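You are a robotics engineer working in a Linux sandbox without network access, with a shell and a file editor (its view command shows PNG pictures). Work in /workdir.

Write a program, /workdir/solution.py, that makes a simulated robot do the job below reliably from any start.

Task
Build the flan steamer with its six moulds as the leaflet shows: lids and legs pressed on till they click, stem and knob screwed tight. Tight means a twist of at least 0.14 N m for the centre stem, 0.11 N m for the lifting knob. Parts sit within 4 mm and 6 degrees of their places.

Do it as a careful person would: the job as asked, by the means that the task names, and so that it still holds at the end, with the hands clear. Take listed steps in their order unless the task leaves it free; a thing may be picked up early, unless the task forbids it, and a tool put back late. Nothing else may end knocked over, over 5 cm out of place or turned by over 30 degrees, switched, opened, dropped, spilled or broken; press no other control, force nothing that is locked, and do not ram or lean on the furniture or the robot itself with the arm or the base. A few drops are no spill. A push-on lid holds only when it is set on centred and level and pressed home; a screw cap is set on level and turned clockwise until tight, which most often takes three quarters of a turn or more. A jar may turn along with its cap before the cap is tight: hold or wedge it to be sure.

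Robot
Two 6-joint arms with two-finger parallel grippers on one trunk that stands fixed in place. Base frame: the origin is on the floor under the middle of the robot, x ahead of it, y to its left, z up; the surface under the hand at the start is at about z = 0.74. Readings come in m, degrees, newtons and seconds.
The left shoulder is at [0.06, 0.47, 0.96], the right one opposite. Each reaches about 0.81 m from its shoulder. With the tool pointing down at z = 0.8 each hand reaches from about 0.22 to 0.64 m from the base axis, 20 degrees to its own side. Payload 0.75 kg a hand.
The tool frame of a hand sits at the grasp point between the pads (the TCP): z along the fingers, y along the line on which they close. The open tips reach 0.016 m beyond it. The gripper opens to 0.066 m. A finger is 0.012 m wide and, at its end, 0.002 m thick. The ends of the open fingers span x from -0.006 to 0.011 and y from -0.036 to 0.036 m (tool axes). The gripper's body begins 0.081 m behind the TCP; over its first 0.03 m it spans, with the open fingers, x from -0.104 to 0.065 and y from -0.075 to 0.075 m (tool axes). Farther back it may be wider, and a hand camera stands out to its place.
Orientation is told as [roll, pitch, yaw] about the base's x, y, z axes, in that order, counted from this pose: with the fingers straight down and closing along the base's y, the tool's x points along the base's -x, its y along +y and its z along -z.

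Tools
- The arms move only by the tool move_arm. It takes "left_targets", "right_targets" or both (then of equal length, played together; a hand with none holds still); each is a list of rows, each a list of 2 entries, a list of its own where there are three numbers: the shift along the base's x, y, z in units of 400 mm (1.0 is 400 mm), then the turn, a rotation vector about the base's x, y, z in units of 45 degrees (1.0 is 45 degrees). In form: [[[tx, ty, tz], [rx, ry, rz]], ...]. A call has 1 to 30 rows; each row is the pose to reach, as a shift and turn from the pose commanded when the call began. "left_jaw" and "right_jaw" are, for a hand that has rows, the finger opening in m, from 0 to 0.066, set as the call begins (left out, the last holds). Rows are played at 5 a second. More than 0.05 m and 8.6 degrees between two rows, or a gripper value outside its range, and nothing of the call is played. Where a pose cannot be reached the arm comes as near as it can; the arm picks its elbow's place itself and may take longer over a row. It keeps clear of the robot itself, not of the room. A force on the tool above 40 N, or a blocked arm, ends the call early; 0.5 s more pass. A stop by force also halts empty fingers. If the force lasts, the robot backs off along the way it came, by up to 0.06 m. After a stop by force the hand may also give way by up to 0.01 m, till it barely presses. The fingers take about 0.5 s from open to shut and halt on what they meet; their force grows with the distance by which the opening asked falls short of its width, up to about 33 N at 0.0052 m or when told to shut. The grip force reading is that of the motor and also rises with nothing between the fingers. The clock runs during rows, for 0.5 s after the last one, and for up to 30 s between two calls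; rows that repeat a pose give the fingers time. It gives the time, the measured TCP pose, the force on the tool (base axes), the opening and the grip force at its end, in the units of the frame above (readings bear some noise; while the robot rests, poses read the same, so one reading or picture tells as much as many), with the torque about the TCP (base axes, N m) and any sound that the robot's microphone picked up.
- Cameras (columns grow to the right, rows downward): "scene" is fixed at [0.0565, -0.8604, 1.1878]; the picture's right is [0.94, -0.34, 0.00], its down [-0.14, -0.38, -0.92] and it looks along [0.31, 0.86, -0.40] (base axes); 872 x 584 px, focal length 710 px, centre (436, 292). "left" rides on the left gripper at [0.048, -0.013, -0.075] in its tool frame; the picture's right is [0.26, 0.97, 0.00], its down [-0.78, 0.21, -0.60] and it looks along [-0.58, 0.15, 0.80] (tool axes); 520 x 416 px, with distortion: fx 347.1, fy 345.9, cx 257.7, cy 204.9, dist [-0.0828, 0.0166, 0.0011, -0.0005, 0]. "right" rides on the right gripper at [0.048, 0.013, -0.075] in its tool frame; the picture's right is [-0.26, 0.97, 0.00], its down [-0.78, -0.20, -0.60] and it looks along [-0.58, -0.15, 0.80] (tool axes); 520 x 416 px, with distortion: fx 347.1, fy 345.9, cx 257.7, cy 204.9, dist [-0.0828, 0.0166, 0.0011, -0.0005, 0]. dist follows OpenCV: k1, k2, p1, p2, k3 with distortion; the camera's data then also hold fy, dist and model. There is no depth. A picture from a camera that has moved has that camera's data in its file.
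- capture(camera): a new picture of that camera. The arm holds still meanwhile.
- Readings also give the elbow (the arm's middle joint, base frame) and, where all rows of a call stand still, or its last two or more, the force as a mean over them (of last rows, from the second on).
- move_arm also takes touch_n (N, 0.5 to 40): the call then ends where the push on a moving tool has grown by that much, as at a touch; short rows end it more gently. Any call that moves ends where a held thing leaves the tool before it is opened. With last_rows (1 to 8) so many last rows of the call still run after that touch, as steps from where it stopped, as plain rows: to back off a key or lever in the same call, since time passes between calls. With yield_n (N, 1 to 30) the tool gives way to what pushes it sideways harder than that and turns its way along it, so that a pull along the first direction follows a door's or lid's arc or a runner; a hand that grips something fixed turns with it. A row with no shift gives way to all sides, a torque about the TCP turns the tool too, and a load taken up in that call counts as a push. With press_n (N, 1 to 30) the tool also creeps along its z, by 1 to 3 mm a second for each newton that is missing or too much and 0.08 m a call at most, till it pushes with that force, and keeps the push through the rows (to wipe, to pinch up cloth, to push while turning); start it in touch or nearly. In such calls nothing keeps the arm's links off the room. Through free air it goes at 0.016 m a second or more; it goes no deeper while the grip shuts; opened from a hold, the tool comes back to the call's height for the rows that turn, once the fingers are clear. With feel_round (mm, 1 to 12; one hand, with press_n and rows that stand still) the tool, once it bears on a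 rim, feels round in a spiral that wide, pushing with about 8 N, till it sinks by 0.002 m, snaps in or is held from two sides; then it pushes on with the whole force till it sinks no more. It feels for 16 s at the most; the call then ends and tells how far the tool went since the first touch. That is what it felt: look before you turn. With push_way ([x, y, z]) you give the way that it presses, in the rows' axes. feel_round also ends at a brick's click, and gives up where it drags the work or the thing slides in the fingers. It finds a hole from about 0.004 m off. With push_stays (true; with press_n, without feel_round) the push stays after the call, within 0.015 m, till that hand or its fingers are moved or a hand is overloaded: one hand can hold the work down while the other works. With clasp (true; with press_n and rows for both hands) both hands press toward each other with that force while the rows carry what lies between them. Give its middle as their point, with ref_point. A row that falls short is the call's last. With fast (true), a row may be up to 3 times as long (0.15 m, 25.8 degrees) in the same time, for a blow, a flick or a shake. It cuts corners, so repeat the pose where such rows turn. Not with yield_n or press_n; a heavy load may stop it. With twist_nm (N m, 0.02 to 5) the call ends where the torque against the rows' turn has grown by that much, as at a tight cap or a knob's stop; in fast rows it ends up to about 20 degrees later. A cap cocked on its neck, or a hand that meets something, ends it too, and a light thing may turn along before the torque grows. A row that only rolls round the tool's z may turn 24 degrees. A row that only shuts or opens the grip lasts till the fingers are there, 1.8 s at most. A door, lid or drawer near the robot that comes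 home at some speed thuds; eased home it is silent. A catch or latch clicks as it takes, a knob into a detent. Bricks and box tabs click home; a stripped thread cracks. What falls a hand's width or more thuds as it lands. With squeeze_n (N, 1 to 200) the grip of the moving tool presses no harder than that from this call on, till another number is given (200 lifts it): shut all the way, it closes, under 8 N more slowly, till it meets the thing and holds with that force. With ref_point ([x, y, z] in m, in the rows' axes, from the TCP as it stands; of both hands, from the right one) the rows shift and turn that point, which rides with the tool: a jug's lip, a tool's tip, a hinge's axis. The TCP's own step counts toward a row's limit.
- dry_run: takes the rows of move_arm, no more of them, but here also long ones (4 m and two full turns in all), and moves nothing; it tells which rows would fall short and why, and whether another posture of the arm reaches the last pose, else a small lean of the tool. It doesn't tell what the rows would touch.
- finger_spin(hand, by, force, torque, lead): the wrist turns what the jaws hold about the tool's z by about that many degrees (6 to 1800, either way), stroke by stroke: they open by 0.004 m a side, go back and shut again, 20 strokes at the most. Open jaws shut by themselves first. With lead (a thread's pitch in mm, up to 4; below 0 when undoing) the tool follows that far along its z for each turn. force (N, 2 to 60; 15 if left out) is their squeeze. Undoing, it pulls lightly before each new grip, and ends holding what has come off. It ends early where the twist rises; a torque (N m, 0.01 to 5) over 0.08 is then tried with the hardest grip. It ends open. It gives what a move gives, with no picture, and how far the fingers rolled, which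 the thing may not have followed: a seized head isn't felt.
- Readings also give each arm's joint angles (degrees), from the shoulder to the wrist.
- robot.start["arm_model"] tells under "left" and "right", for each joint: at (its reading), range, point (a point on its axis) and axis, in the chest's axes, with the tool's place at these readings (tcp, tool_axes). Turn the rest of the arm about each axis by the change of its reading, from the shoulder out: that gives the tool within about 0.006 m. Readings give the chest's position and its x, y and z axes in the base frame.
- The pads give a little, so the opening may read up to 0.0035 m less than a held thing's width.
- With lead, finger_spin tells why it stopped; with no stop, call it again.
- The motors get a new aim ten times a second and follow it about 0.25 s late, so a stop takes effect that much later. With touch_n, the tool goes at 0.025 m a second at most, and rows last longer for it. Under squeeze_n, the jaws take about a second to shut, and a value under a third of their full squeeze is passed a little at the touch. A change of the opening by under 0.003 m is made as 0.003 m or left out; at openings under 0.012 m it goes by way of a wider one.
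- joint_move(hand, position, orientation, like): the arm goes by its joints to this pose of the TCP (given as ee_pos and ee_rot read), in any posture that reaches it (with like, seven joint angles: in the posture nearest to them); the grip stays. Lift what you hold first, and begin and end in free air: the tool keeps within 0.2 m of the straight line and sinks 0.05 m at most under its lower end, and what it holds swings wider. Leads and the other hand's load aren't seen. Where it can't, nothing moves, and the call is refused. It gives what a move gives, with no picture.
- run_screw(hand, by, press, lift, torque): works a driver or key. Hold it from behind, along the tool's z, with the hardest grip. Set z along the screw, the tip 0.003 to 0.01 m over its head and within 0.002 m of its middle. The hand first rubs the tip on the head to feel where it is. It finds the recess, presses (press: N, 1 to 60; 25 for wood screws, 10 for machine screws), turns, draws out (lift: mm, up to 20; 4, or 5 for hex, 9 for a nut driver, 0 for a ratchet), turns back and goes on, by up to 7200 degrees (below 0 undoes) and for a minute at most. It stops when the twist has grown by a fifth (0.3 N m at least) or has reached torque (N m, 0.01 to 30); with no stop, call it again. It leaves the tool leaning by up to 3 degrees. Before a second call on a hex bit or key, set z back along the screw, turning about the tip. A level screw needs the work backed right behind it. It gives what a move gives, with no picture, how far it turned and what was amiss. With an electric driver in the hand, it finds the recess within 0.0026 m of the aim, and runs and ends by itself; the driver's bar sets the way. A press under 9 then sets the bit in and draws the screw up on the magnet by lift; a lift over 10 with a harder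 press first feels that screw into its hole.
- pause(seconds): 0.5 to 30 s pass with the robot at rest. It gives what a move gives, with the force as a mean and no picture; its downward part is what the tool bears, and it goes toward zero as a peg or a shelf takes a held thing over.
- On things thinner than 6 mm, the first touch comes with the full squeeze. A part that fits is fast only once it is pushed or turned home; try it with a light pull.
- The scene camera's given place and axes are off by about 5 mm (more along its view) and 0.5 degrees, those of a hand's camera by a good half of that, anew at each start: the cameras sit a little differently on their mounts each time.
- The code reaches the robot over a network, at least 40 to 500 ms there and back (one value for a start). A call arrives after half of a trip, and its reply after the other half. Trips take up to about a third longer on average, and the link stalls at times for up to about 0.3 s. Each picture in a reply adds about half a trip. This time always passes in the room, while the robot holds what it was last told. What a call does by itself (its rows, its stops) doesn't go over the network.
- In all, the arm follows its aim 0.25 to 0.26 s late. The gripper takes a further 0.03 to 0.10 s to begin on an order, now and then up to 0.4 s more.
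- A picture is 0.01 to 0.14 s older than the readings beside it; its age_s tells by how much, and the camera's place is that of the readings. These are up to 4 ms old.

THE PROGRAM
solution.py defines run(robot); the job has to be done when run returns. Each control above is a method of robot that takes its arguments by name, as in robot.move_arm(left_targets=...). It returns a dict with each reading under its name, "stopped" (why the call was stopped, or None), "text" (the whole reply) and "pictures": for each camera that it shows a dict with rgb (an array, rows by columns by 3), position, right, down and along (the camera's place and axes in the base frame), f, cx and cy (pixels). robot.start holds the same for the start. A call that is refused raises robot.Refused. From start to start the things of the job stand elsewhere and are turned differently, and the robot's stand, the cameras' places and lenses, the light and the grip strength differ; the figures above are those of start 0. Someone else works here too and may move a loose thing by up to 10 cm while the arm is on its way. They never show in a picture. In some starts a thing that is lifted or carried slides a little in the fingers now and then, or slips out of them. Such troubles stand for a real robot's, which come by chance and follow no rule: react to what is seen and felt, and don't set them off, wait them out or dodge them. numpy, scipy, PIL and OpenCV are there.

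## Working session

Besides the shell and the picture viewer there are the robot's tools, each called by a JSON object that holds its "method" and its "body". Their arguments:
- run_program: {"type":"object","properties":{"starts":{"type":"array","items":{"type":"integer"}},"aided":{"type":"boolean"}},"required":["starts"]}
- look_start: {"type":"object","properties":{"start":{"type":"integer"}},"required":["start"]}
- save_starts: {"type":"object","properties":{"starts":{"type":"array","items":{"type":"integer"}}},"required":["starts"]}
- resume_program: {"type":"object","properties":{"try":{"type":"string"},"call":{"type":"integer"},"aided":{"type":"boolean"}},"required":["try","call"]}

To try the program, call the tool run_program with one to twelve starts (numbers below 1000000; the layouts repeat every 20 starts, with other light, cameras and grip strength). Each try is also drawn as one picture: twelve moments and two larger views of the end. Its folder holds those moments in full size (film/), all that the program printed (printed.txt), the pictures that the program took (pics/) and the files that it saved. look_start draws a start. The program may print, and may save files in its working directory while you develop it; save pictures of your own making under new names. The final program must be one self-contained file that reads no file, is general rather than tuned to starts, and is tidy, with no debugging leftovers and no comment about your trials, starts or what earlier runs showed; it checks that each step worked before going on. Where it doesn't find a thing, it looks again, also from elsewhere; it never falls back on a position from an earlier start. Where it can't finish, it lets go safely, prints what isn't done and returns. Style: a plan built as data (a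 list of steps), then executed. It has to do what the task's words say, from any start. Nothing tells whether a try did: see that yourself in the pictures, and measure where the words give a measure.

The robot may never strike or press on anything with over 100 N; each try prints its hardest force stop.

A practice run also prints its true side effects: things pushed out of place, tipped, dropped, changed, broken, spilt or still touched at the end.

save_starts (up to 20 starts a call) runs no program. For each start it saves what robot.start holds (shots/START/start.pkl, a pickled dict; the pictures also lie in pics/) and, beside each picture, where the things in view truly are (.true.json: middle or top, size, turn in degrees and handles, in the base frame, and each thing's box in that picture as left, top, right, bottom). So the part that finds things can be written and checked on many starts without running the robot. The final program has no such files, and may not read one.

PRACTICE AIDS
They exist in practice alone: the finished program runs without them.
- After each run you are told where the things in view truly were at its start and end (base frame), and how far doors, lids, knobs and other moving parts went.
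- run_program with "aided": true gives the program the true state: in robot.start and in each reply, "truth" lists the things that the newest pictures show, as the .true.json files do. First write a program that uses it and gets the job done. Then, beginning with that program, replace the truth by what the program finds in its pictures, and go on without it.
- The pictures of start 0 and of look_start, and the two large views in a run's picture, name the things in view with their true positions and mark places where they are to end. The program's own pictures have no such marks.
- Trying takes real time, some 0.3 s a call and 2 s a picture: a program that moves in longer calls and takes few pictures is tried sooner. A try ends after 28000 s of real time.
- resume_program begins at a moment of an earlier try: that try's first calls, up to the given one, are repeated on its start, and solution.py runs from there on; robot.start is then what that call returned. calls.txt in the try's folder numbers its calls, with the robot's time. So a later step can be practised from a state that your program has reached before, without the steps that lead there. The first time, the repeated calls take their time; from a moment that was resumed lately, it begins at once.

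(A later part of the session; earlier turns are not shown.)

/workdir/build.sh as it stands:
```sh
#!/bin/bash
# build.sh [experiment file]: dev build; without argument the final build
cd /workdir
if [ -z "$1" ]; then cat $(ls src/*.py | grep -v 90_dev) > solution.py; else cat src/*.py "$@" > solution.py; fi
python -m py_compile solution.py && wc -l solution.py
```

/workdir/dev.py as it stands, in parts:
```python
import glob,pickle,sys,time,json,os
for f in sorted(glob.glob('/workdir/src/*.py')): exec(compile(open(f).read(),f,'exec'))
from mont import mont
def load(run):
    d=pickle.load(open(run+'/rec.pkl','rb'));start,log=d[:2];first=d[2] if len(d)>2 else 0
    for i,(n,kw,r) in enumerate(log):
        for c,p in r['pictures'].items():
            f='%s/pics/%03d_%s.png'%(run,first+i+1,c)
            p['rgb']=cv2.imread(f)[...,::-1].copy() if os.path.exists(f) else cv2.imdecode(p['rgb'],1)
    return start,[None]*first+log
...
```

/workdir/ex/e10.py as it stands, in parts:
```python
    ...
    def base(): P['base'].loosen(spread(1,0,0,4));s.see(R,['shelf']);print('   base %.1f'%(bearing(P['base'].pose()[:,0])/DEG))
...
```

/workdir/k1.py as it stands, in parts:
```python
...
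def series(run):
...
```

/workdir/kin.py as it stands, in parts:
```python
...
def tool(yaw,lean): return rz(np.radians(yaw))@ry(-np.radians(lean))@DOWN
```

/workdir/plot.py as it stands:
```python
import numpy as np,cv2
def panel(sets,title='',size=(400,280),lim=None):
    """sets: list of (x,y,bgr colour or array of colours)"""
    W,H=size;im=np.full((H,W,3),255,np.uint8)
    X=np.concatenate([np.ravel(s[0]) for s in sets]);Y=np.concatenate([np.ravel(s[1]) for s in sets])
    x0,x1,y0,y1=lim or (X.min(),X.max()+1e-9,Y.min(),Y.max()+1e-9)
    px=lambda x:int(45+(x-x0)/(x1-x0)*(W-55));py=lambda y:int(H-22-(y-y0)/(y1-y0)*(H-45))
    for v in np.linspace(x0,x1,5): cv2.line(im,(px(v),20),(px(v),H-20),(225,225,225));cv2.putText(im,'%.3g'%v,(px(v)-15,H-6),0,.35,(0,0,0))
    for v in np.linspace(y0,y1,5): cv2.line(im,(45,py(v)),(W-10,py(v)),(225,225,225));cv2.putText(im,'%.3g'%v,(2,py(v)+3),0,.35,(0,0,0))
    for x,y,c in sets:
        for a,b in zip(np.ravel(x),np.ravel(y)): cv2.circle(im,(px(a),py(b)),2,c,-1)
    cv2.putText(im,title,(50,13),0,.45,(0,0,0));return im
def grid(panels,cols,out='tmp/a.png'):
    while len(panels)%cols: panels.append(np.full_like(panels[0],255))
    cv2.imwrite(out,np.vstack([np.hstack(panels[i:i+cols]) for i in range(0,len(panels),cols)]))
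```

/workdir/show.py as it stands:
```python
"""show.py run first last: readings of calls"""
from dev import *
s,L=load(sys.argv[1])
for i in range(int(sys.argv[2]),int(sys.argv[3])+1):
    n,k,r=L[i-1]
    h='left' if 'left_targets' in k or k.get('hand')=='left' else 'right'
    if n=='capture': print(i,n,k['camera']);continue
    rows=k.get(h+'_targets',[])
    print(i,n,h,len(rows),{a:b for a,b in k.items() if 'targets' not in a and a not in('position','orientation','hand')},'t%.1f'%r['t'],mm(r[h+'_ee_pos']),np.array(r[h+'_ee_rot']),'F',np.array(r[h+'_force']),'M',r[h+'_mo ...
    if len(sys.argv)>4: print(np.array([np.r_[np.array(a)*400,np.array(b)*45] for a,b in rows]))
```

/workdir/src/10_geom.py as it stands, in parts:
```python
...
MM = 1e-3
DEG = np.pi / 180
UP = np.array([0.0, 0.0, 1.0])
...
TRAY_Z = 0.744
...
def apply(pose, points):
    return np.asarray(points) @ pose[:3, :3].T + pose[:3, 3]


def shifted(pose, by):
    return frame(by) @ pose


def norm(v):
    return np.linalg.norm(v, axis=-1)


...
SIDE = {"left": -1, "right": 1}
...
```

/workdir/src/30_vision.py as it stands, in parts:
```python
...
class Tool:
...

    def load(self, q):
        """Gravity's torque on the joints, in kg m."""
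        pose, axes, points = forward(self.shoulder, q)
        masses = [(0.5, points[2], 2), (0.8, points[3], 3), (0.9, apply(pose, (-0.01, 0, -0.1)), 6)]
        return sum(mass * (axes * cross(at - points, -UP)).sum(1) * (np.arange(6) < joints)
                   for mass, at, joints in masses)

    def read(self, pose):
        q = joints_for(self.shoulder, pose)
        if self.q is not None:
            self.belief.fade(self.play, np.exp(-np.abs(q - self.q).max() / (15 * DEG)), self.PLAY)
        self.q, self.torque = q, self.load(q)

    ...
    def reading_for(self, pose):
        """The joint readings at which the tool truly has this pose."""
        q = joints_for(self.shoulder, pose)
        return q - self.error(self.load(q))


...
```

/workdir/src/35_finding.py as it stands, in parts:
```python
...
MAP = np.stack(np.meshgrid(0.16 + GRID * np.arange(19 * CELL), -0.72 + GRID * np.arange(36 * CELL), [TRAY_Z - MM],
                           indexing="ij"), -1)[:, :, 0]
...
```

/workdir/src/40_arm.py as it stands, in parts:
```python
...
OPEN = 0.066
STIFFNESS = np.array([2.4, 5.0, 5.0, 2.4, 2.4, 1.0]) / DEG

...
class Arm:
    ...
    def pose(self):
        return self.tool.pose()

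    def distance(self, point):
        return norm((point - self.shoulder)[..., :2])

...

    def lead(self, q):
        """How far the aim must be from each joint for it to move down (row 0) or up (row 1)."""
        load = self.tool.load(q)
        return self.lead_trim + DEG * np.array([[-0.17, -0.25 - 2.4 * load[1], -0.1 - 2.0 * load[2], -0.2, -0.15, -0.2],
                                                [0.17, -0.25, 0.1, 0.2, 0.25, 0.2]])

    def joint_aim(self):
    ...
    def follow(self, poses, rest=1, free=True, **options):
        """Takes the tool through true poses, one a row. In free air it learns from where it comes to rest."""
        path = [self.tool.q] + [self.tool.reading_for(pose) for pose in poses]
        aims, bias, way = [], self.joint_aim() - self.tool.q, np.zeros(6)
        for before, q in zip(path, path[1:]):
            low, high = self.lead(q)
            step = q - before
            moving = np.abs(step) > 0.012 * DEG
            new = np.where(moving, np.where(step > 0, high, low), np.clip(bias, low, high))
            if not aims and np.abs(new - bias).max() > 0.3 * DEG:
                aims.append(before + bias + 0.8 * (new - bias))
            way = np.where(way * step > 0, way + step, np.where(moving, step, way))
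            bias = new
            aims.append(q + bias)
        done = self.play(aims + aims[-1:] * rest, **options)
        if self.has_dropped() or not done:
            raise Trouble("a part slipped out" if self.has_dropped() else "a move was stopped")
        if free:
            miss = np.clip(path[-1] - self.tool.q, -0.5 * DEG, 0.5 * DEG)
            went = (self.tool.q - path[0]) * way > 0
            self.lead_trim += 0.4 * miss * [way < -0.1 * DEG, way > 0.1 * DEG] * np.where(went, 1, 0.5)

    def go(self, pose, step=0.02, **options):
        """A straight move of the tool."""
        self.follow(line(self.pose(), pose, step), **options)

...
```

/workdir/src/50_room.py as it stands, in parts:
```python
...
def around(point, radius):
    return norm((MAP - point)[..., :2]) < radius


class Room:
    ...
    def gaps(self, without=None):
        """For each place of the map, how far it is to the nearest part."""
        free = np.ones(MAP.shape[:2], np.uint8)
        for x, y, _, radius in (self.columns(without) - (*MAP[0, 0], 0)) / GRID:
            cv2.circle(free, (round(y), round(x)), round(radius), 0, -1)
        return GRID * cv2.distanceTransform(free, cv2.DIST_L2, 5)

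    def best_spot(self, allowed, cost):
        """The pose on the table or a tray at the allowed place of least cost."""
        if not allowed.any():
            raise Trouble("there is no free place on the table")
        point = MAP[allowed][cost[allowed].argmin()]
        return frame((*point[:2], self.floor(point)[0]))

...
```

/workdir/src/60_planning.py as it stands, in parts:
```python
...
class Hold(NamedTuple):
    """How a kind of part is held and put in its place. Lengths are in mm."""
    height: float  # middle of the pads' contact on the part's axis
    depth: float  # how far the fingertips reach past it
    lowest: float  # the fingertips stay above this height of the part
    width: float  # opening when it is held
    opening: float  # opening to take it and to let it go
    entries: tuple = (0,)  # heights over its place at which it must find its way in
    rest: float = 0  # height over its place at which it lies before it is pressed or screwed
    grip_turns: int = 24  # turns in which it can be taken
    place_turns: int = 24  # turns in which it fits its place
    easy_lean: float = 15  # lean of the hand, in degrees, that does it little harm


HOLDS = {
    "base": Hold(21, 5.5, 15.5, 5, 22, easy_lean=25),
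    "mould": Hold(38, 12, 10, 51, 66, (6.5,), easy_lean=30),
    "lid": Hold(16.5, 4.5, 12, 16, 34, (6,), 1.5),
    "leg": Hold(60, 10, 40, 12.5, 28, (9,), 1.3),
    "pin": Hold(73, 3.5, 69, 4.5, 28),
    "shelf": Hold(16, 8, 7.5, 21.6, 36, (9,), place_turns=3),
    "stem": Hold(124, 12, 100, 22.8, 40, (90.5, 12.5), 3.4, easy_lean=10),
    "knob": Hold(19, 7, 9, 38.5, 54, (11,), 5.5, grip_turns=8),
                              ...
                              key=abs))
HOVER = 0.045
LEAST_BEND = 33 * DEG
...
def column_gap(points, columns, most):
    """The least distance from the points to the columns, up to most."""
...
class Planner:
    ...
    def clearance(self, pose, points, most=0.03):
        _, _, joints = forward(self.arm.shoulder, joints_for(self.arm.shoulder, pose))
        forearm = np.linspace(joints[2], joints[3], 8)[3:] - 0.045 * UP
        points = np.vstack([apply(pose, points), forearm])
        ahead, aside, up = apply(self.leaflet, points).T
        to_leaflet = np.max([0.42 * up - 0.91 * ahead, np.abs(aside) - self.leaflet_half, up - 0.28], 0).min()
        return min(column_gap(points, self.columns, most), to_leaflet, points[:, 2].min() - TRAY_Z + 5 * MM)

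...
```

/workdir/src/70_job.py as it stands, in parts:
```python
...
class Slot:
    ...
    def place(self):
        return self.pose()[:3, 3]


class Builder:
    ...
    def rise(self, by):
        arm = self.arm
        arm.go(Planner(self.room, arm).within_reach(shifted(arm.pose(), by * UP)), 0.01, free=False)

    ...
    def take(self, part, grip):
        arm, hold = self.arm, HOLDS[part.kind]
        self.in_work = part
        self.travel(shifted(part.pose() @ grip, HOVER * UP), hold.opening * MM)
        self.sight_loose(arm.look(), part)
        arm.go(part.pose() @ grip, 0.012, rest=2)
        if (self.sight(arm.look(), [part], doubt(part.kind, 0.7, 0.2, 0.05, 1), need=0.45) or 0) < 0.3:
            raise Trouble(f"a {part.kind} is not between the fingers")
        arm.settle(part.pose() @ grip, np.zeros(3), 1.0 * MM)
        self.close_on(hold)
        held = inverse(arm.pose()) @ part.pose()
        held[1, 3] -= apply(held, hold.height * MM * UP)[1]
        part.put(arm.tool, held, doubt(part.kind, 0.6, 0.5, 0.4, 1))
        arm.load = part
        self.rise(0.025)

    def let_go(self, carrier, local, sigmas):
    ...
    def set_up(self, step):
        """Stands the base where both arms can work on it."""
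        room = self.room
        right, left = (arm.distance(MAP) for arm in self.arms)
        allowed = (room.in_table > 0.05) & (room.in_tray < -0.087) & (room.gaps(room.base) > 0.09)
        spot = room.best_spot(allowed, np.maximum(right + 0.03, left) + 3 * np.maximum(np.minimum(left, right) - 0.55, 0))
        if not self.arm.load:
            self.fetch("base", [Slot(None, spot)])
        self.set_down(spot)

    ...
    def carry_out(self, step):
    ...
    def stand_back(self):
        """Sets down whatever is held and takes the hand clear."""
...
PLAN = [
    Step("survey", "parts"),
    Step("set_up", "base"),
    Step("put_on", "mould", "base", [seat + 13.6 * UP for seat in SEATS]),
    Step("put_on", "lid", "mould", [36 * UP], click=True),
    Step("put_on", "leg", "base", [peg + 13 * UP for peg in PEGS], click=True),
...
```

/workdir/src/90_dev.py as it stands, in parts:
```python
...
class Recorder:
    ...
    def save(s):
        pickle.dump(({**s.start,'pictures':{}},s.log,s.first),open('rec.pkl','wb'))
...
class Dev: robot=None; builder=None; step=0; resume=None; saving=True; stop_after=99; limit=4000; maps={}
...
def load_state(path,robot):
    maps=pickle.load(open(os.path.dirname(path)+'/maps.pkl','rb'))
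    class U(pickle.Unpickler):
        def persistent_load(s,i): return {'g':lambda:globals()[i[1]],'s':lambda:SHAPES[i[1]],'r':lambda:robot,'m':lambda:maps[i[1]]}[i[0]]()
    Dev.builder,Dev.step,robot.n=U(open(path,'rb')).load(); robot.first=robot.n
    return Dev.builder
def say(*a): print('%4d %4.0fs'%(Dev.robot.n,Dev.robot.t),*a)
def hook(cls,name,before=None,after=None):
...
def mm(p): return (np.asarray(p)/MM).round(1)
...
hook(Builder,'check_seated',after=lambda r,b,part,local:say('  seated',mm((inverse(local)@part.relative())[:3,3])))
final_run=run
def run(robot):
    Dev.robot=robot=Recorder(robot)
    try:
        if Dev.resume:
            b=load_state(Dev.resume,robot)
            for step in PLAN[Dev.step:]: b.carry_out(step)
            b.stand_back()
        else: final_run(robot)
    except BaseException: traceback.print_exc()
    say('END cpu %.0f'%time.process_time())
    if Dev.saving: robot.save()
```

```bash
cd /workdir; python - <<'E'
from k1 import *
import k1
np.set_printoptions(precision=2)
s,L=load('runs/023_start1');s2,L2=load('runs/025_start1')
k1.load=lambda run:(s,L[:46]+L2)
for n,d,b,l,F,q in series('x')['right']:
    if 44<n: print(n,'moved',d,'lag',b,'F',F,'q',q.round(1))
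import re
r=pickle.load(open('runs/024_start0/dry.pkl','rb'))
for k,v in r.items():
    if 'every row' not in v: print(k,v[:150].replace('\n',' | '))
E
```

```text
45 moved [ 0.15 -0.76  1.19 -0.12 -0.83 -0.35] lag [ 0.19 -3.1   0.06  0.02 -0.28 -0.08] F [ 9.9 10.4 -3.8] q [46.5 61.4 45.3 -1.8 56.8  2.8]
46 moved [ 0.03 -0.05  0.01 -0.12  0.24  0.09] lag [ 0.16 -3.06  0.04  0.14 -0.51 -0.17] F [-1.5 -1.9  0.2] q [46.6 61.4 45.3 -1.9 57.1  2.9]
47 moved [ 0.06 -0.08  0.1  -0.01  0.18  0.05] lag [ 0.1  -3.44 -0.32  0.16  0.03 -0.25] F [ 5.   4.4 -0.7] q [46.6 61.3 45.4 -1.9 57.2  2.9]
48 moved [ 0.01 -0.02 -0.08  0.03  0.6  -0.02] lag [ 0.09 -3.87 -0.54  0.15  0.18 -0.26] F [ 7.8  7.3 -3. ] q [46.7 61.3 45.4 -1.9 57.8  2.9]
49 moved [ 0.02 -0.39  0.11  0.03  0.77 -0.01] lag [ 0.07 -3.9  -1.    0.13  0.17 -0.28] F [ 7.7  7.9 -9.2] q [46.7 60.9 45.5 -1.9 58.6  2.9]
50 moved [ 0.06 -0.16 -0.7  -0.1   1.07  0.08] lag [ 0.01 -4.13 -0.69  0.25 -0.12 -0.39] F [ 2.6  2.3 -7.7] q [46.7 60.7 44.8 -2.  59.7  3. ]
51 moved [ 0.01 -0.5  -0.05  0.01  0.65 -0.01] lag [-0.   -4.   -1.07  0.25  0.04 -0.4 ] F [ 0.7  1.9 -8.4] q [46.7 60.2 44.7 -2.  60.3  3. ]
52 moved [-0.01 -0.3  -0.69  0.02  0.98 -0.05] lag [ 0.01 -4.05 -0.87  0.24 -0.11 -0.38] F [ 1.   0.8 -8.6] q [46.7 59.9 44.  -2.  61.3  2.9]
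53 moved [ 0.03 -0.28 -0.32 -0.01  0.41  0.02] lag [-0.03 -4.09 -1.09  0.27  0.34 -0.44] F [ 6.7  7.3 -8.8] q [46.8 59.6 43.7 -2.  61.7  2.9]
54 moved [-0.    0.01 -1.6   0.01  1.69  0.04] lag [-0.03 -4.39 -0.07  0.27 -0.48 -0.5 ] F [ 0.8  1.4 -8. ] q [46.8 59.7 42.1 -2.  63.4  3. ]
55 moved [-0.01 -0.02  1.5   0.05 -2.69 -0.07] lag [-0.01 -3.29  0.18  0.18 -0.62 -0.34] F [10.   9.1 -5.8] q [46.8 59.6 43.6 -1.9 60.7  2.9]
56 moved [ 0.05 -0.03  1.04 -0.13 -2.51  0.17] lag [-0.06 -1.91  0.37  0.26 -0.7  -0.42] F [ 0.  -0.5 -2.8] q [46.8 59.6 44.7 -2.  58.2  3.1]
57 moved [ 0.01  0.02 -1.19  0.04  3.37 -0.1 ] lag [-0.06 -3.86 -0.47  0.29 -0.1  -0.46] F [-2.3 -1.4 -7.1] q [46.8 59.6 43.5 -2.  61.6  3. ]
58 moved [-0.04 -0.23 -3.97  0.14  4.69 -0.33] lag [-0.03 -4.89  0.18  0.22 -0.22 -0.29] F [ 1.2  0.6 -8.5] q [46.8 59.4 39.5 -1.9 66.3  2.7]
(-150, -0.08, 0.77) left hand would fall short: row 1, 2, 3, 4, 5, 6, 7, 8, 9, 10, 11, 12, 13, 14, 15, 16, 17, 18, 19, 20, 21, 22, 23, 24, 25, 26, 27, 28, 29, 30 (row 1: 
(-150, -0.08, 0.81) left hand would fall short: row 1, 2, 3, 4, 5, 6, 7, 8, 9, 10, 11, 12, 13, 14, 15, 16, 17, 18, 19, 20, 21, 22, 23, 24, 25, 26, 27, 28, 29, 30 (row 1: 
(-150, -0.08, 0.86) left hand would fall short: row 1, 2, 3, 4, 5, 6, 7, 8, 9, 10, 11, 12, 13, 14, 15, 16, 17, 18, 19, 20, 21, 22, 23, 24, 25, 26, 27, 28, 29, 30 (row 1: 
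(-150, -0.08, 0.92) left hand would fall short: row 1, 2, 3, 4, 5, 6, 7, 8, 9, 10, 11, 12, 13, 14, 15, 16, 17, 18, 19, 20, 21, 22, 23, 24, 25, 26, 27, 28, 29, 30 (row 1: 
(-150, 0.02, 0.77) left hand would fall short: row 1, 2, 3, 4, 5, 6, 7, 8, 9, 10, 11, 12, 13, 14, 15, 16, 17, 18, 19, 20, 21, 22, 23, 24, 25, 26, 27, 28, 29, 30 (row 1: 
(-150, 0.02, 0.81) left hand would fall short: row 1, 2, 3, 4, 5, 6, 7, 8, 9, 10, 11, 12, 13, 14, 15, 16, 17, 18, 19, 20, 21, 22, 23, 24, 25, 26, 27, 28, 29, 30 (row 1: 
(-150, 0.02, 0.86) left hand would fall short: row 1, 2, 3, 4, 5, 6, 7, 8, 9, 10, 11, 12, 13, 14, 15, 16, 17, 18, 19, 20, 21, 22, 23, 24, 25, 26, 27, 28, 29, 30 (row 1: 
(-150, 0.02, 0.92) left hand would fall short: row 1, 2, 3, 4, 5, 6, 7, 8, 9, 10, 11, 12, 13, 14, 15, 16, 17, 18, 19, 20, 21, 22, 23, 24, 25, 26, 27, 28, 29, 30 (row 1: 
(-150, 0.15, 0.77) left hand would fall short: row 1, 2, 3, 4, 5, 6, 7, 8, 9, 10, 11, 12, 13, 14, 15, 16, 17, 18, 19, 20, 21, 22, 23, 24, 25, 26, 27, 28, 29, 30 (row 1: 
(-150, 0.15, 0.81) left hand would fall short: row 1, 2, 3, 4, 5, 6, 7, 8, 9, 10, 11, 12, 13, 14, 15, 16, 17, 18, 19, 20, 21, 22, 23, 24, 25, 26, 27, 28, 29, 30 (row 1: 
(-150, 0.15, 0.86) left hand would fall short: row 1, 2, 3, 4, 5, 6, 7, 8, 9, 10, 11, 12, 13, 14, 15, 16, 17, 18, 19, 20, 21, 22, 23, 24, 25, 26, 27, 28, 29, 30 (row 1: 
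(-150, 0.15, 0.92) left hand would fall short: row 1, 2, 3, 4, 5, 6, 7, 8, 9, 10, 11, 12, 13, 14, 15, 16, 17, 18, 19, 20, 21, 22, 23, 24, 25, 26, 27, 28, 29, 30 (row 1: 
(-105, -0.08, 0.77) left hand would fall short: row 1, 2, 3, 13, 14, 15, 16, 17, 18, 19, 20, 21, 22, 23, 24, 25, 26, 27, 28, 29, 30 (row 1: joint 2 at its end (1 is at th
(-105, -0.08, 0.81) left hand would fall short: row 1, 2, 14, 15, 16, 17, 18, 19, 20, 21, 22, 23, 24, 25, 26, 27, 28, 29, 30 (row 1: joint 2 at its end (1 is at the shoul
(-105, -0.08, 0.86) left hand would fall short: row 1, 2, 3, 4 (row 1: joint 2 at its end (1 is at the shoulder); short by 0.03 m and 24.0 degrees; another posture of the
(-105, -0.08, 0.92) left hand would fall short: row 1, 2, 3, 4, 5, 6, 7, 8, 9 (row 1: the arm is stretched; short by 0.047 m and 49.0 degrees; another posture of the arm 
(-105, 0.02, 0.77) left hand would fall short: row 13, 14, 15, 16, 17, 18, 19, 20, 21, 22, 23, 24, 25, 26, 27, 28, 29, 30 (row 13: the arm would meet the robot's body; s
(-105, 0.02, 0.81) left hand would fall short: row 14, 15, 16, 17, 18, 19, 20, 21, 22, 23, 24, 25, 26, 27, 28, 29, 30 (row 14: the arm would meet the robot's body; short
(-105, 0.15, 0.77) left hand would fall short: row 13, 14, 15, 16, 17, 18, 19, 20, 21, 22, 23, 24, 25, 26, 27, 28, 29, 30 (row 13: the arm would meet the robot's body; s
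(-105, 0.15, 0.81) left hand would fall short: row 14, 15, 16, 17, 18, 19, 20, 21, 22, 23, 24, 25, 26, 27, 28, 29, 30 (row 14: the arm would meet the robot's body; short
(-60, -0.08, 0.77) left hand would fall short: row 1, 2, 3, 13, 14, 15, 16, 17, 18, 19, 20, 21, 22, 23, 24, 25, 26, 27, 28, 29, 30 (row 1: joint 2 at its end (1 is at th
(-60, -0.08, 0.81) left hand would fall short: row 1, 2, 14, 15, 16, 17, 18, 19, 20, 21, 22, 23, 24, 25, 26, 27, 28, 29, 30 (row 1: joint 2 at its end (1 is at the shoul
(-60, -0.08, 0.86) left hand would fall short: row 1, 2, 3, 4 (row 1: joint 2 at its end (1 is at the shoulder); short by 0.029 m and 16.0 degrees; another posture of th
(-60, -0.08, 0.92) left hand would fall short: row 1, 2, 3, 4, 5, 6, 7, 8, 9 (row 1: the arm is stretched; short by 0.047 m and 34.0 degrees; another posture of the arm 
(-60, 0.02, 0.77) left hand would fall short: row 13, 14, 15, 16, 17, 18, 19, 20, 21, 22, 23, 24, 25, 26, 27, 28, 29, 30 (row 13: the arm would meet the robot's body; s
(-60, 0.02, 0.81) left hand would fall short: row 14, 15, 16, 17, 18, 19, 20, 21, 22, 23, 24, 25, 26, 27, 28, 29, 30 (row 14: the arm would meet the robot's body; short
(-60, 0.15, 0.77) left hand would fall short: row 13, 14, 15, 16, 17, 18, 19, 20, 21, 22, 23, 24, 25, 26, 27, 28, 29, 30 (row 13: the arm would meet the robot's body; s
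(-60, 0.15, 0.81) left hand would fall short: row 14, 15, 16, 17, 18, 19, 20, 21, 22, 23, 24, 25, 26, 27, 28, 29, 30 (row 14: the arm would meet the robot's body; short
(-15, -0.08, 0.77) left hand would fall short: row 1, 2, 3, 16, 17, 18, 19, 20, 21, 22, 23, 24, 25, 26, 27, 28, 29, 30 (row 1: joint 2 at its end (1 is at the shoulder);
(-15, -0.08, 0.81) left hand would fall short: row 1, 2, 3, 17, 18, 19, 20, 21, 22, 23, 24, 25, 26, 27, 28, 29, 30 (row 1: joint 2 at its end (1 is at the shoulder); sho
(-15, -0.08, 0.86) left hand would fall short: row 1, 2, 3, 4 (row 1: joint 2 at its end (1 is at the shoulder); short by 0.032 m and 11.0 degrees; another posture of th
(-15, -0.08, 0.92) left hand would fall short: row 1, 2, 3, 4, 5, 6, 7, 8, 9 (row 1: the arm is stretched; short by 0.05 m and 21.0 degrees; another posture of the arm r
(-15, 0.02, 0.77) left hand would fall short: row 16, 17, 18, 19, 20, 21, 22, 23, 24, 25, 26, 27, 28, 29, 30 (row 16: the arm would meet the robot's body; short by 0.01
(-15, 0.02, 0.81) left hand would fall short: row 17, 18, 19, 20, 21, 22, 23, 24, 25, 26, 27, 28, 29, 30 (row 17: the arm would meet the robot's body; short by 0.006 m 
(-15, 0.15, 0.77) left hand would fall short: row 16, 17, 18, 19, 20, 21, 22, 23, 24, 25, 26, 27, 28, 29, 30 (row 16: the arm would meet the robot's body; short by 0.01
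(-15, 0.15, 0.81) left hand would fall short: row 17, 18, 19, 20, 21, 22, 23, 24, 25, 26, 27, 28, 29, 30 (row 17: the arm would meet the robot's body; short by 0.006 m 
(30, -0.08, 0.77) left hand would fall short: row 1, 2, 3, 14, 15, 16, 17, 18, 19, 20, 21, 22, 23, 24, 25, 26, 27, 28, 29, 30 (row 1: joint 2 at its end (1 is at the sh
(30, -0.08, 0.81) left hand would fall short: row 1, 2, 3, 16, 17, 18, 19, 20, 21, 22, 23, 24, 25, 26, 27, 28, 29, 30 (row 1: joint 2 at its end (1 is at the shoulder);
(30, -0.08, 0.86) left hand would fall short: row 1, 2, 3, 4 (row 1: joint 2 at its end (1 is at the shoulder); short by 0.032 m and 3.0 degrees; another posture of the
(30, -0.08, 0.92) left hand would fall short: row 1, 2, 3, 4, 5, 6, 7, 8, 9 (row 1: the arm is stretched; short by 0.05 m and 7.0 degrees; another posture of the arm re
(30, 0.02, 0.77) left hand would fall short: row 14, 15, 16, 17, 18, 19, 20, 21, 22, 23, 24, 25, 26, 27, 28, 29, 30 (row 14: the arm would meet the robot's body; short
(30, 0.02, 0.81) left hand would fall short: row 16, 17, 18, 19, 20, 21, 22, 23, 24, 25, 26, 27, 28, 29, 30 (row 16: the arm would meet the robot's body; short by 0.00
(30, 0.15, 0.77) left hand would fall short: row 14, 15, 16, 17, 18, 19, 20, 21, 22, 23, 24, 25, 26, 27, 28, 29, 30 (row 14: the arm would meet the robot's body; short
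(30, 0.15, 0.81) left hand would fall short: row 16, 17, 18, 19, 20, 21, 22, 23, 24, 25, 26, 27, 28, 29, 30 (row 16: the arm would meet the robot's body; short by 0.00
(75, -0.08, 0.77) left hand would fall short: row 1, 2, 3, 13, 14, 15, 16, 17, 18, 19, 20, 21, 22, 23, 24, 25, 26, 27, 28, 29, 30 (row 1: joint 2 at its end (1 is at th
(75, -0.08, 0.81) left hand would fall short: row 1, 2, 3, 14, 15, 16, 17, 18, 19, 20, 21, 22, 23, 24, 25, 26, 27, 28, 29, 30 (row 1: joint 2 at its end (1 is at the sh
(75, -0.08, 0.86) left hand would fall short: row 1, 2, 3, 4 (row 1: the arm is stretched; short by 0.033 m and 4.0 degrees; another posture of the arm reaches the last
(75, -0.08, 0.92) left hand would fall short: row 1, 2, 3, 4, 5, 6, 7, 8, 9 (row 1: the arm is stretched; short by 0.05 m and 8.0 degrees; another posture of the arm re
(75, 0.02, 0.77) left hand would fall short: row 13, 14, 15, 16, 17, 18, 19, 20, 21, 22, 23, 24, 25, 26, 27, 28, 29, 30 (row 13: the arm would meet the robot's body; s
(75, 0.02, 0.81) left hand would fall short: row 14, 15, 16, 17, 18, 19, 20, 21, 22, 23, 24, 25, 26, 27, 28, 29, 30 (row 14: the arm would meet the robot's body; short
(75, 0.15, 0.77) left hand would fall short: row 13, 14, 15, 16, 17, 18, 19, 20, 21, 22, 23, 24, 25, 26, 27, 28, 29, 30 (row 13: the arm would meet the robot's body; s
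(75, 0.15, 0.81) left hand would fall short: row 14, 15, 16, 17, 18, 19, 20, 21, 22, 23, 24, 25, 26, 27, 28, 29, 30 (row 14: the arm would meet the robot's body; short
```

```bash
cd /workdir
cat > ex/j3.py <<'E'
def final_run(robot):
    def call(dz,n,dr=0):
        r=robot.move_arm(right_targets=[[[dr*.68*(k+1)/n/400,dr*.73*(k+1)/n/400,dz*(k+1)/n/400],[0,0,0]] for k in range(n)])
        print(dz,dr,n,mm(r['right_ee_pos']),'F',r['right_force'],np.array(r['right_joint angles'])[[1,3,5]])
    call(30,3)
    for k in range(3): call(0,8)
    call(10,5);call(0,8);call(-20,2);call(20,8);call(20,10);call(0,8)
    for k in range(4): call(0,8,-10)
    call(-40,5);call(40,4);call(0,4)
E
./build.sh ex/j3.py
```

```text
1762 solution.py
```

{"method": "resume_program", "body": {"try": "023_start1", "call": 46, "aided": true}}

```text
start 1: the program ran to its end; ended at 149 s after 17 calls; force stops 0; side effects: flan base is still touched; picture: runs/026_start1/film.png
truly, at the start (base frame, m): steamer base middle [0.501, -0.012, 0.753], turned -94.0 degrees; pudding mould middle [0.518, 0.332, 0.765], turned -90.0 degrees; pudding mould middle [0.627, 0.303, 0.761], turned 164.0 degrees; pudding mould middle [0.515, 0.131, 0.765], turned -176.0 degrees; pudding mould middle [0.327, 0.426, 0.761], turned 178.0 degrees; pudding mould middle [0.418, 0.242, 0.765], turned -90.0 degrees; pudding mould middle [0.425, 0.128, 0.765], turned 167.0 degrees; steamer shelf middle [0.489, -0.255, 0.756], turned -90.0 degrees; mould lid middle [0.316, 0.333, 0.755], turned -90.0 degrees; mould lid middle [0.316, 0.241, 0.755], turned -90.0 degrees; mould lid middle [0.317, 0.149, 0.755], turned -90.0 degrees; mould lid middle [0.339, -0.213, 0.755], turned 119.0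 degrees; mould lid middle [0.323, -0.305, 0.755], turned -90.0 degrees; mould lid middle [0.323, -0.397, 0.755], turned -90.0 degrees; shelf leg middle [0.545, -0.373, 0.782], turned -90.0 degrees; shelf leg middle [0.51, -0.417, 0.782], turned -90.0 degrees
truly, at the end (base frame, m): steamer base middle [0.469, -0.042, 0.754], turned -96.0 degrees; pudding mould middle [0.518, 0.332, 0.765], turned -90.0 degrees; pudding mould middle [0.627, 0.303, 0.761], turned 164.0 degrees; pudding mould middle [0.515, 0.131, 0.765], turned -176.0 degrees; pudding mould middle [0.327, 0.426, 0.761], turned 178.0 degrees; pudding mould middle [0.418, 0.242, 0.765], turned -90.0 degrees; pudding mould middle [0.425, 0.128, 0.765], turned 167.0 degrees; steamer shelf middle [0.489, -0.255, 0.756], turned -90.0 degrees; mould lid middle [0.316, 0.333, 0.755], turned -90.0 degrees; mould lid middle [0.316, 0.241, 0.755], turned -90.0 degrees; mould lid middle [0.317, 0.149, 0.755], turned -90.0 degrees; mould lid middle [0.339, -0.213, 0.755], turned 119.0 degrees; mould lid middle [0.323, -0.305, 0.755], turned -90.0 degrees; mould lid middle [0.323, -0.397, 0.755], turned -90.0 degrees; shelf leg middle [0.545, -0.373, 0.782], turned -90.0 degrees; shelf leg middle [0.51, -0.417, 0.782], turned -90.0 degrees
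30 0 3 [495.  -16.8 776.6] F [7.3, 7.4, -10.1] [61.3 44.5 60.4]
0 0 8 [495.3 -16.5 778.2] F [8.3, 8.2, -10.8] [61.2 44.5 60.4]
0 0 8 [495.5 -16.1 779.5] F [7.9, 8.7, -9.5] [61.  44.4 60.5]
0 0 8 [496.  -15.8 781. ] F [5.2, 4.5, -9.6] [60.9 44.4 60.5]
10 0 5 [495.3 -16.2 785.3] F [5.9, 6.9, -10.7] [60.8 43.6 61.9]
0 0 8 [495.5 -15.3 786.8] F [7.4, 8.0, -10.8] [60.7 43.5 61.9]
-20 0 2 [498.2 -12.8 784.3] F [10.8, 10.2, -6.1] [60.7 44.4 59.6]
20 0 8 [498.2 -12.8 797.9] F [5.5, 6.2, -7.0] [60.  43.1 62. ]
20 0 10 [499.3 -11.6 817.1] F [3.9, 2.9, -8.2] [59.2 40.9 65.1]
0 0 8 [499.3 -11.4 818.8] F [6.0, 5.7, -7.6] [59.  40.9 65.1]
0 -10 8 [486.5 -24.6 785.8] F [22.9, 24.5, -14.5] [58.9 47.1 62.3]
  #12 move_arm STOP stopped in row 4 (right hand): the arm was blocked; the commanded pose is now the measured one stopped in row 4 (right hand): the arm was blocked; the commanded pose is now the measured one
0 -10 8 [483.7 -28.  778.5] F [-6.6, -6.4, -2.2] [58.9 48.5 61.6]
0 -10 8 [478.5 -33.4 773.2] F [10.1, 10.6, 0.7] [57.4 52.5 59.3]
0 -10 8 [470.9 -40.9 773.3] F [9.6, 10.5, -0.5] [54.8 57.8 56.7]
-40 0 5 [477.7 -34.5 772.2] F [-4.9, -6.2, 17.1] [54.8 58.5 52.8]
40 0 4 [471.1 -41.3 771.8] F [7.6, 7.0, -2.6] [54.6 58.4 55.9]
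0 0 4 [470.5 -42.  771.9] F [5.8, 6.4, -3.7] [54.6 58.5 56.1]
  17  149s END cpu 0
```

```bash
cd /workdir
python - <<'E'
from k1 import *
import re
np.set_printoptions(precision=2)
run='runs/023_start1';o=series(run);s,L=load(run)
for h in SIDE:
  by={}
  for n,d,b,l,F,q in o[h]:
    r=L[n-1][2];w=r[h+'_grip_width']/MM;g=r[h+'_gripper_force']
    if d[1]<-.8 and l[1]>.6:
        kind='empty' if g<10 else min(HOLDS,key=lambda k:abs(HOLDS[k].width-w))
        by.setdefault(kind,[]).append((b[1]+.25)/l[1])
  for k,v in by.items(): print(h,k,len(v),'%.2f'%np.median(v),np.array(v)[:10])
E
```

```text
left empty 15 -2.67 [-2.44 -2.25 -2.99 -2.67 -2.93 -2.65 -2.65 -3.1  -0.63 -2.52]
left mould 7 -3.06 [-2.93 -3.27 -3.06 -3.22 -0.73 -3.52 -0.59]
left lid 2 -3.30 [-3.32 -3.28]
right empty 23 -2.41 [-2.68 -2.93 -2.77 -2.57 -2.51 -2.34 -2.35 -2.14 -2.24 -2.45]
right base 3 -2.92 [-2.92 -3.12 -0.79]
right leg 5 -2.36 [-2.63 -2.96 -2.36 -2.29  0.06]
right shelf 1 -3.45 [-3.45]
right stem 1 -3.00 [-3.]
right lid 1 -3.07 [-3.07]
```

```bash
cd /workdir; python - <<'E'
from k1 import *
import k1
np.set_printoptions(precision=2)
s,L=load('runs/023_start1');s2,L2=load('runs/026_start1')
k1.load=lambda run:(s,L[:46]+L2)
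for n,d,b,l,F,q in series('x')['right']:
    if 46<n<59: print(n,'moved',d[[1,2,4]],'lag',b[[1,2,4]],'F',F,'q',q.round(1)[[1,2,4]])
print(L2[11][2]['text'][-300:])
E
tail -3 runs/026_start1/calls.txt; cat runs/026_start1/calls.txt | sed -n 47,62p | tr '\n' ';'
```

```text
47 moved [-0.28 -0.46  3.04] lag [-4.87 -1.24  0.27] F [  7.3   7.4 -10.1] q [61.1 44.9 60.1]
48 moved [-0.11 -0.08  0.09] lag [-4.76 -1.16  0.19] F [  8.3   8.2 -10.8] q [61.  44.8 60.2]
49 moved [-0.08 -0.08  0.06] lag [-4.68 -1.08  0.13] F [ 7.9  8.7 -9.5] q [60.9 44.7 60.2]
50 moved [-0.06 -0.17  0.12] lag [-4.62 -0.92  0.  ] F [ 5.2  4.5 -9.6] q [60.8 44.6 60.4]
51 moved [-0.12 -0.7   1.32] lag [-5.07 -1.05  0.08] F [  5.9   6.9 -10.7] q [60.7 43.9 61.7]
52 moved [ 0.03 -0.34  0.21] lag [-5.1  -0.71 -0.13] F [  7.4   8.  -10.8] q [60.8 43.5 61.9]
53 moved [-0.13  1.02 -2.39] lag [-3.77 -0.19 -0.47] F [10.8 10.2 -6.1] q [60.6 44.5 59.5]
54 moved [-0.73 -1.3   2.43] lag [-4.24 -0.43 -0.17] F [ 5.5  6.2 -7. ] q [59.9 43.2 61.9]
55 moved [-0.71 -2.35  3.16] lag [-4.43 -0.19 -0.33] F [ 3.9  2.9 -8.2] q [59.2 40.9 65.1]
56 moved [-0.3   0.29 -0.19] lag [-4.13 -0.48 -0.13] F [ 6.   5.7 -7.6] q [58.9 41.2 64.9]
57 moved [-0.05  6.06 -2.7 ] lag [-7.5   0.06 -0.6 ] F [ 22.9  24.5 -14.5] q [58.8 47.2 62.2]
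-0.261, 1.064]
right joints allow a turn about the tool's z of: [170.0, -170.0]
chest position: [0.0002, 0.0001, 0.96]
chest axes: [[1.0, 0.0, -0.0001], [0.0, 1.0, 0.0], [0.0001, 0.0, 1.0]]
stops so far: 1
stopped in row 4 (right hand): the arm was blocked; the commanded pose is now the measured one
61 145.8 s move_arm
62 147.3 s move_arm
63 148.8 s move_arm
47 116.8 s move_arm;48 119.0 s move_arm;49 121.4 s move_arm;50 123.6 s move_arm;51 125.3 s move_arm;52 127.6 s move_arm;53 128.7 s move_arm;54 131.0 s move_arm;55 133.7 s move_arm;56 135.9 s move_arm;57 138.2 s move_arm;58 139.6 s move_arm;59 141.8 s move_arm;60 144.1 s move_arm;61 145.8 s move_arm;62 147.3 s move_arm;
```

```bash
cd /workdir; cat > k2.py <<'E'
from k1 import *
np.set_printoptions(precision=2)
by={}
for run in sys.argv[1:]:
  o=series(run);s,L=load(run)
  for h in SIDE:
    rows=[]
    for n,d,b,l,F,q in o[h]:
        r=L[n-1][2];w=r[h+'_grip_width']/MM;g=r[h+'_gripper_force']
        kind='empty' if g<10 else min(HOLDS,key=lambda k:abs(HOLDS[k].width-w))
        reach=norm(np.array(r[h+'_ee_pos'][:2])-(.06,-.47*SIDE[h]))
        if d[1]>.7 and d[1]<6 and F[2]<9 and reach>.4: rows.append((kind,'down',b[1],reach,l[1],F[2]))
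        if d[1]<-.8 and d[1]>-6 and reach>.4: rows.append((kind,'up',b[1],reach,l[1],F[2]))
    dn=np.median([r[2] for r in rows if r[:2]==('empty','down')] or [0]);up=np.median([(r[2]+.25)/r[4] for r in rows if r[:2]==('empty','up')] or [0])
    print(run,h,'%.2f %.2f'%(dn,up))
    for k,w,b,reach,l,F in rows: by.setdefault((k,w),[]).append(((b-(dn if w=='down' else up*l-.25))/reach,F))
for k in sorted(by): print(k,len(by[k]),np.median(by[k],0))
E
python k2.py runs/023_start1 runs/023_start0
```

```text
runs/023_start1 left -0.73 -2.66
runs/023_start1 right -0.20 -2.41
runs/023_start0 left -0.28 -2.32
runs/023_start0 right -0.30 -2.53
('base', 'down') 1 [-0.5  8. ]
('base', 'up') 3 [-0.98 -8.3 ]
('empty', 'down') 17 [0.  2.2]
('empty', 'up') 31 [ 0. -4.]
('knob', 'down') 1 [0.3 2.4]
('leg', 'down') 5 [0.12 3.  ]
('leg', 'up') 4 [-0.17 -4.25]
('lid', 'down') 8 [-0.1   2.25]
('lid', 'up') 1 [-1.14 -5.8 ]
('mould', 'down') 16 [-0.27  1.75]
('mould', 'up') 12 [-0.33 -4.4 ]
('shelf', 'down') 1 [-0.86  0.6 ]
('shelf', 'up') 1 [-2.04 -7.9 ]
('stem', 'down') 2 [0.08 2.  ]
```

```bash
cd /workdir; python - <<'E'
def sub(f,a,b,n=1):
    s=open(f).read();assert s.count(a)>=1,(f,a);assert n==0 or s.count(a)==n,(f,a,s.count(a));open(f,'w').write(s.replace(a,b))
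A,P,J,D='src/40_arm.py','src/60_planning.py','src/70_job.py','src/90_dev.py'
sub(A,'''        load = self.tool.load(q)
        return self.lead_trim + DEG * np.array([[-0.17, -0.25 - 2.4 * load[1], -0.1 - 2.0 * load[2], -0.2, -0.15, -0.2],
                                                [0.17, -0.25, 0.1, 0.2, 0.25, 0.2]])
''','''        both = self.burden(q, self.load)
        extra = both - self.tool.load(q)
        return self.lead_trim + DEG * np.array([[-0.17, -0.25 - 2.4 * both[1], -0.1 - 2.0 * both[2], -0.2, -0.15, -0.2],
                                                [0.17, -0.25 - 1.3 * extra[1], 0.1 - extra[2], 0.2, 0.25, 0.2]])
''')
sub(A,'''    def lead(self, q):''','''    def burden(self, q, part):
        """The load on the joints with a part in the hand."""
        return self.tool.load(q, HOLDS[part.kind].weight if part else 0)

    def lead(self, q):''')
sub('src/30_vision.py','''    def load(self, q):
        """Gravity's torque on the joints, in kg m."""''','''    def load(self, q, weight=0):
        """Gravity's torque on the joints, in kg m."""''')
sub('src/30_vision.py','''        masses = [(0.5, points[2], 2), (0.8, points[3], 3), (0.9, apply(pose, (-0.01, 0, -0.1)), 6)]''',
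'''        masses = [(0.5, points[2], 2), (0.8, points[3], 3), (0.9, apply(pose, (-0.01, 0, -0.1)), 6), (weight, pose[:3, 3], 3)]''')
sub(A,'''        path = [self.tool.q] + [self.tool.reading_for(pose) for pose in poses]
''','''        path = [self.tool.q]
        for q in map(self.tool.reading_for, poses):
            # Under a heavy load the shoulder jams if its aim runs far ahead.
            climb = np.interp(self.burden(path[-1], self.load)[1], (1.2, 1.32, HEAVY, 1.5), (7, 2, 0.7, 0.3)) * DEG
            path += list(np.linspace(path[-1], q, 2 + int(max(0, path[-1][1] - q[1]) / climb))[1:])
''')
sub(A,'''STIFFNESS =''','''HEAVY = 1.4  # load on the shoulder, in kg m, that it lifts with ease
STIFFNESS =''')
sub(P,'''    easy_lean: float = 15  # lean of the hand, in degrees, that does it little harm
''','''    easy_lean: float = 15  # lean of the hand, in degrees, that does it little harm
    weight: float = 0.1  # as the joints feel it, in kg
''')
sub(P,'22, easy_lean=25)','22, place_turns=3, easy_lean=25, weight=0.6)')
sub(P,'easy_lean=30)','easy_lean=30, weight=0.14)')
sub(P,'place_turns=3),\n    "stem"','place_turns=3, weight=0.6),\n    "stem"')
sub(P,'easy_lean=10)','easy_lean=10, weight=0.16)')
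sub(P,'''        return min(column_gap(points, self.columns, most), to_leaflet, points[:, 2].min() - TRAY_Z + 5 * MM)''',
'''        to_stand = (points[:, ::2] - STAND_EDGE).max(1).min()
        return min(column_gap(points, self.columns, most), to_leaflet, to_stand, points[:, 2].min() - TRAY_Z + 5 * MM)''')
sub(P,'HOVER = 0.045','STAND_EDGE = (0.165, 0.845)  # x and z of the upper front edge of the robot\'s own stand\nHOVER = 0.045')
sub(J,'''        arm.load = part
        self.rise(0.025)
''','''        self.slide_nearer(part)
        arm.load = part
        self.rise(0.025)

    def slide_nearer(self, part):
        """Slides a gripped part toward the arm, as far as there is room, while it is too heavy to lift out there."""
        arm, room, radius = self.arm, self.room, part.shape.radius
        free = (room.gaps(part) > radius + 5 * MM) & (np.abs(room.in_tray) > radius + 0.01) & (room.in_table > 0.03)
        level = arm.pose()
        while arm.burden(arm.tool.q, part)[1] > HEAVY and (allowed := free & around(part.place(), 0.025)).any():
            step = (room.best_spot(allowed, arm.distance(MAP))[:3, 3] - part.place()) * (1, 1, 0)
            if arm.distance(part.place() + step) > arm.distance(part.place()) - 6 * MM:
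                break
            level = shifted(level, step)
            arm.go(level, 2.5 * MM, free=False)
''')
sub(J,'''        allowed = (room.in_table > 0.05) & (room.in_tray < -0.087) & (room.gaps(room.base) > 0.09)''',
'''        allowed = ((room.in_table > 0.05) & (room.in_tray < -0.087) & (room.gaps(room.base) > 0.09)
                   & (MAP[..., 0] > STAND_EDGE[0] + 0.135))''')
sub(D,"def say(*a): print('%4d %4.0fs'%(Dev.robot.n,Dev.robot.t),*a)","def say(*a): print('%4d %4.0fs'%(Dev.robot.n,Dev.robot.t),*a,flush=True)")
s=open(D).read()
s=s[:s.index('final_run=run')]+'''final_run=run
def run(robot):
    Dev.robot=robot=Recorder(robot)
    with open('log.txt','w') as f, contextlib.redirect_stdout(f):
        try:
            if Dev.resume:
                b=load_state(Dev.resume,robot)
                try:
                    for step in PLAN[Dev.step:]: b.carry_out(step)
                    print('The steamer is built.')
                finally: b.stand_back()
            else: final_run(robot)
        except BaseException: traceback.print_exc(file=f)
        say('END cpu %.0f'%time.process_time())
    L=[l[:90] for l in open('log.txt').read().splitlines() if not l.startswith(' ') and not l[:1].isdigit()]
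    print('\\n'.join(L if len(L)<8 else L[:4]+['...%d'%len(L)]+L[-3:]))
    if Dev.saving: robot.save()
'''
open(D,'w').write(s)
E
cat > ed.py <<'E'
def sub(f,a,b,n=1):
    s=open(f).read();assert s.count(a)>=1,(f,a);assert n==0 or s.count(a)==n,(f,a,s.count(a));open(f,'w').write(s.replace(a,b))
G,S,V,F,A,R,P,J,D=['/workdir/src/'+n+'.py' for n in '10_geom 20_shapes 30_vision 35_finding 40_arm 50_room 60_planning 70_job 90_dev'.split()]
E
OMP_NUM_THREADS=1 timeout 570 python p1.py | cut -c1-190
```

```text
L0 lost [] baR0 down [302 -16] moL8 moL0 moL0 liR0 liL0 liR0 leR-8 leR0 leR0 shR0 stR0 q3 [69, 57] moL8 moL4 moL8 liL0 liR0 liL0 knR0 q3 [64, 51] 3s
L1 lost [] baR16 down [310 -16] moL8 moL0 moL0 liR0 liL0 liR0 leR-8 leR0 leR0 shR0 stR0 q3 [68, 55] moL12 moL4 moL4 liL0 liR0 liL0 knR0 q3 [62, 49] 3s
L2 lost [] baR12 down [360 -36] moL16 moL0 moL0 liR0 liL0 liR0 leR-8 leR0 leR0 shR0 stR0 q3 [64, 26] moL20 moL16 moL54 liL-4 liR0 liL4 knR0 q3 [58, 11] 4s
L3 lost [] baR0 down [360 -88] moL30 moL12 moL8 liR0 liL8 liR0 leR-8 leR0 leR0 shR0 stR0 q3 [79, 11] moL36 moL25 moL36 liL12 liR0 liL30 knR0 q3 [74, 11] 3s
L4 lost [] baL16 down [360 -18] moL16 moL0 moL0 liL0 liR-8 liR4 leR-8 leR0 leR0 shR0 stR4 q3 [57, 40] moL16 moL8 moL36 liL0 liL0 liR-4 knR0 q3 [51, 30] 4s
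L5 lost [] baR8 down [310 -16] moL8 moL0 moL0 liL0 liR-12 liR0 leR-8 leR0 leR0 shR0 stR0 q3 [68, 55] moL12 moL4 moL4 liL0 liR0 liL0 knR0 q3 [62, 49] 3s
L6 lost [] baR25 down [360 -18] moL16 moL0 moL0 liR0 liL0 liL12 leR-8 leR0 leR0 shR0 stR4 q3 [58, 40] moL16 moL20 moL36 liR0 liL0 liR-4 knR0 q3 [51, 29] 4s
L7 lost [] baR4 down [302 -18] moL8 moL0 moL0 liR0 liL0 liR0 leR-8 leR0 leR0 shR0 stR0 q3 [70, 56] moL8 moL4 moL4 liL0 liR0 liL0 knR0 q3 [65, 50] 3s
L8 lost [] baL4 down [360  28] moL4 moL0 moL0 liL0 liR0 liL0 leR12 leR12 leR0 shR4 stR12 q3 [33, 61] moL8 moL4 moL12 liR0 liL0 liR-4 knR8 q3 [14, 55] 3s
L9 lost [] baR4 down [310 -18] moL8 moL0 moL0 liR0 liL0 liR0 leR-8 leR0 leR0 shR0 stR0 q3 [68, 55] moL12 moL4 moL36 liL0 liR0 liL0 knR0 q3 [63, 48] 3s
L10 lost [] baR0 down [302 -16] moL8 moL0 moL0 liR-4 liL0 liR0 leR-8 leR0 leR0 shR0 stR0 q3 [69, 57] moL8 moL4 moL4 liL0 liR0 liL0 knR0 q3 [64, 51] 3s
L11 lost [] baR16 down [310 -16] moL8 moL0 moL0 liR0 liL0 liR0 leR-8 leR0 leR0 shR0 stR0 q3 [68, 55] moL12 moL8 moL8 liL0 liR0 liL0 knR0 q3 [62, 49] 3s
L12 lost [] baR0 down [302 -36] moL12 moL0 moL0 liR0 liL0 liR0 leR-8 leR0 leR0 shR0 stR0 q3 [75, 48] moL12 moL4 moL8 liL0 liR0 liL-8 knR0 q3 [71, 40] 3s
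L13 lost [] baR8 down [310 -18] moL8 moL0 moL0 liR0 liL0 liR0 leR-8 leR0 leR0 shR0 stR0 q3 [68, 55] moL12 moL4 moL4 liL0 liR0 liL0 knR0 q3 [63, 48] 3s
L14 lost [] baR8 down [310 -16] moL8 moL0 moL0 liL0 liR0 liR0 leR-8 leR0 leR0 shR0 stR0 q3 [68, 56] moL12 moL4 moL36 liL0 liR0 liL0 knR0 q3 [62, 49] 3s
L15 lost [] baR12 down [310 -16] moL8 moL0 moL0 liR0 liL0 liR0 leR-8 leR0 leR0 shR0 stR0 q3 [68, 55] moL12 moL4 moL4 liL0 liR0 liL0 knR0 q3 [62, 49] 3s
L16 lost [] baR20 down [360 -36] moL16 moL0 moL0 liR0 liL0 liR0 leR-8 leR0 leR0 shR0 stR0 q3 [64, 25] moL20 moL16 moL16 liL0 liR0 liL-4 knR0 q3 [58, 11] 3s
L17 lost [] baL12 down [360  28] moL4 moL0 moL0 liL0 liR0 liL0 leR12 leR12 leR0 shR4 stR12 q3 [33, 61] moL8 moL20 moL20 liR0 liL0 liR0 knR8 q3 [11, 55] 3s
L18 lost [] baL20 down [410  46] moL8 moL0 moL0 liL0 liR8 liL0 leR25 leR20 leR12 shR12 stR25 q3 [11, 54] moL12 moL8 moL48 liR8 liL0 liR12 knR20 q3 [11, 47] 4s
L19 lost [] baR0 down [310 -36] moL12 moL0 moL0 liR0 liL0 liR0 leR-8 leR0 leR0 shR0 stR0 q3 [74, 46] moL16 moL4 moL8 liL0 liR0 liL-8 knR0 q3 [69, 38] 3s
```

```bash
cd /workdir; python - <<'E'
from ed import *
sub(J,'''        self.slide_nearer(part)
        arm.load = part
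''','''        arm.load = part
        self.slide_nearer(part)
''')
sub(J,"level = arm.pose()\n","level = shifted(arm.pose(), -8 * MM * UP)\n")
E
./build.sh ex/none.py
```

```text
1786 solution.py
```

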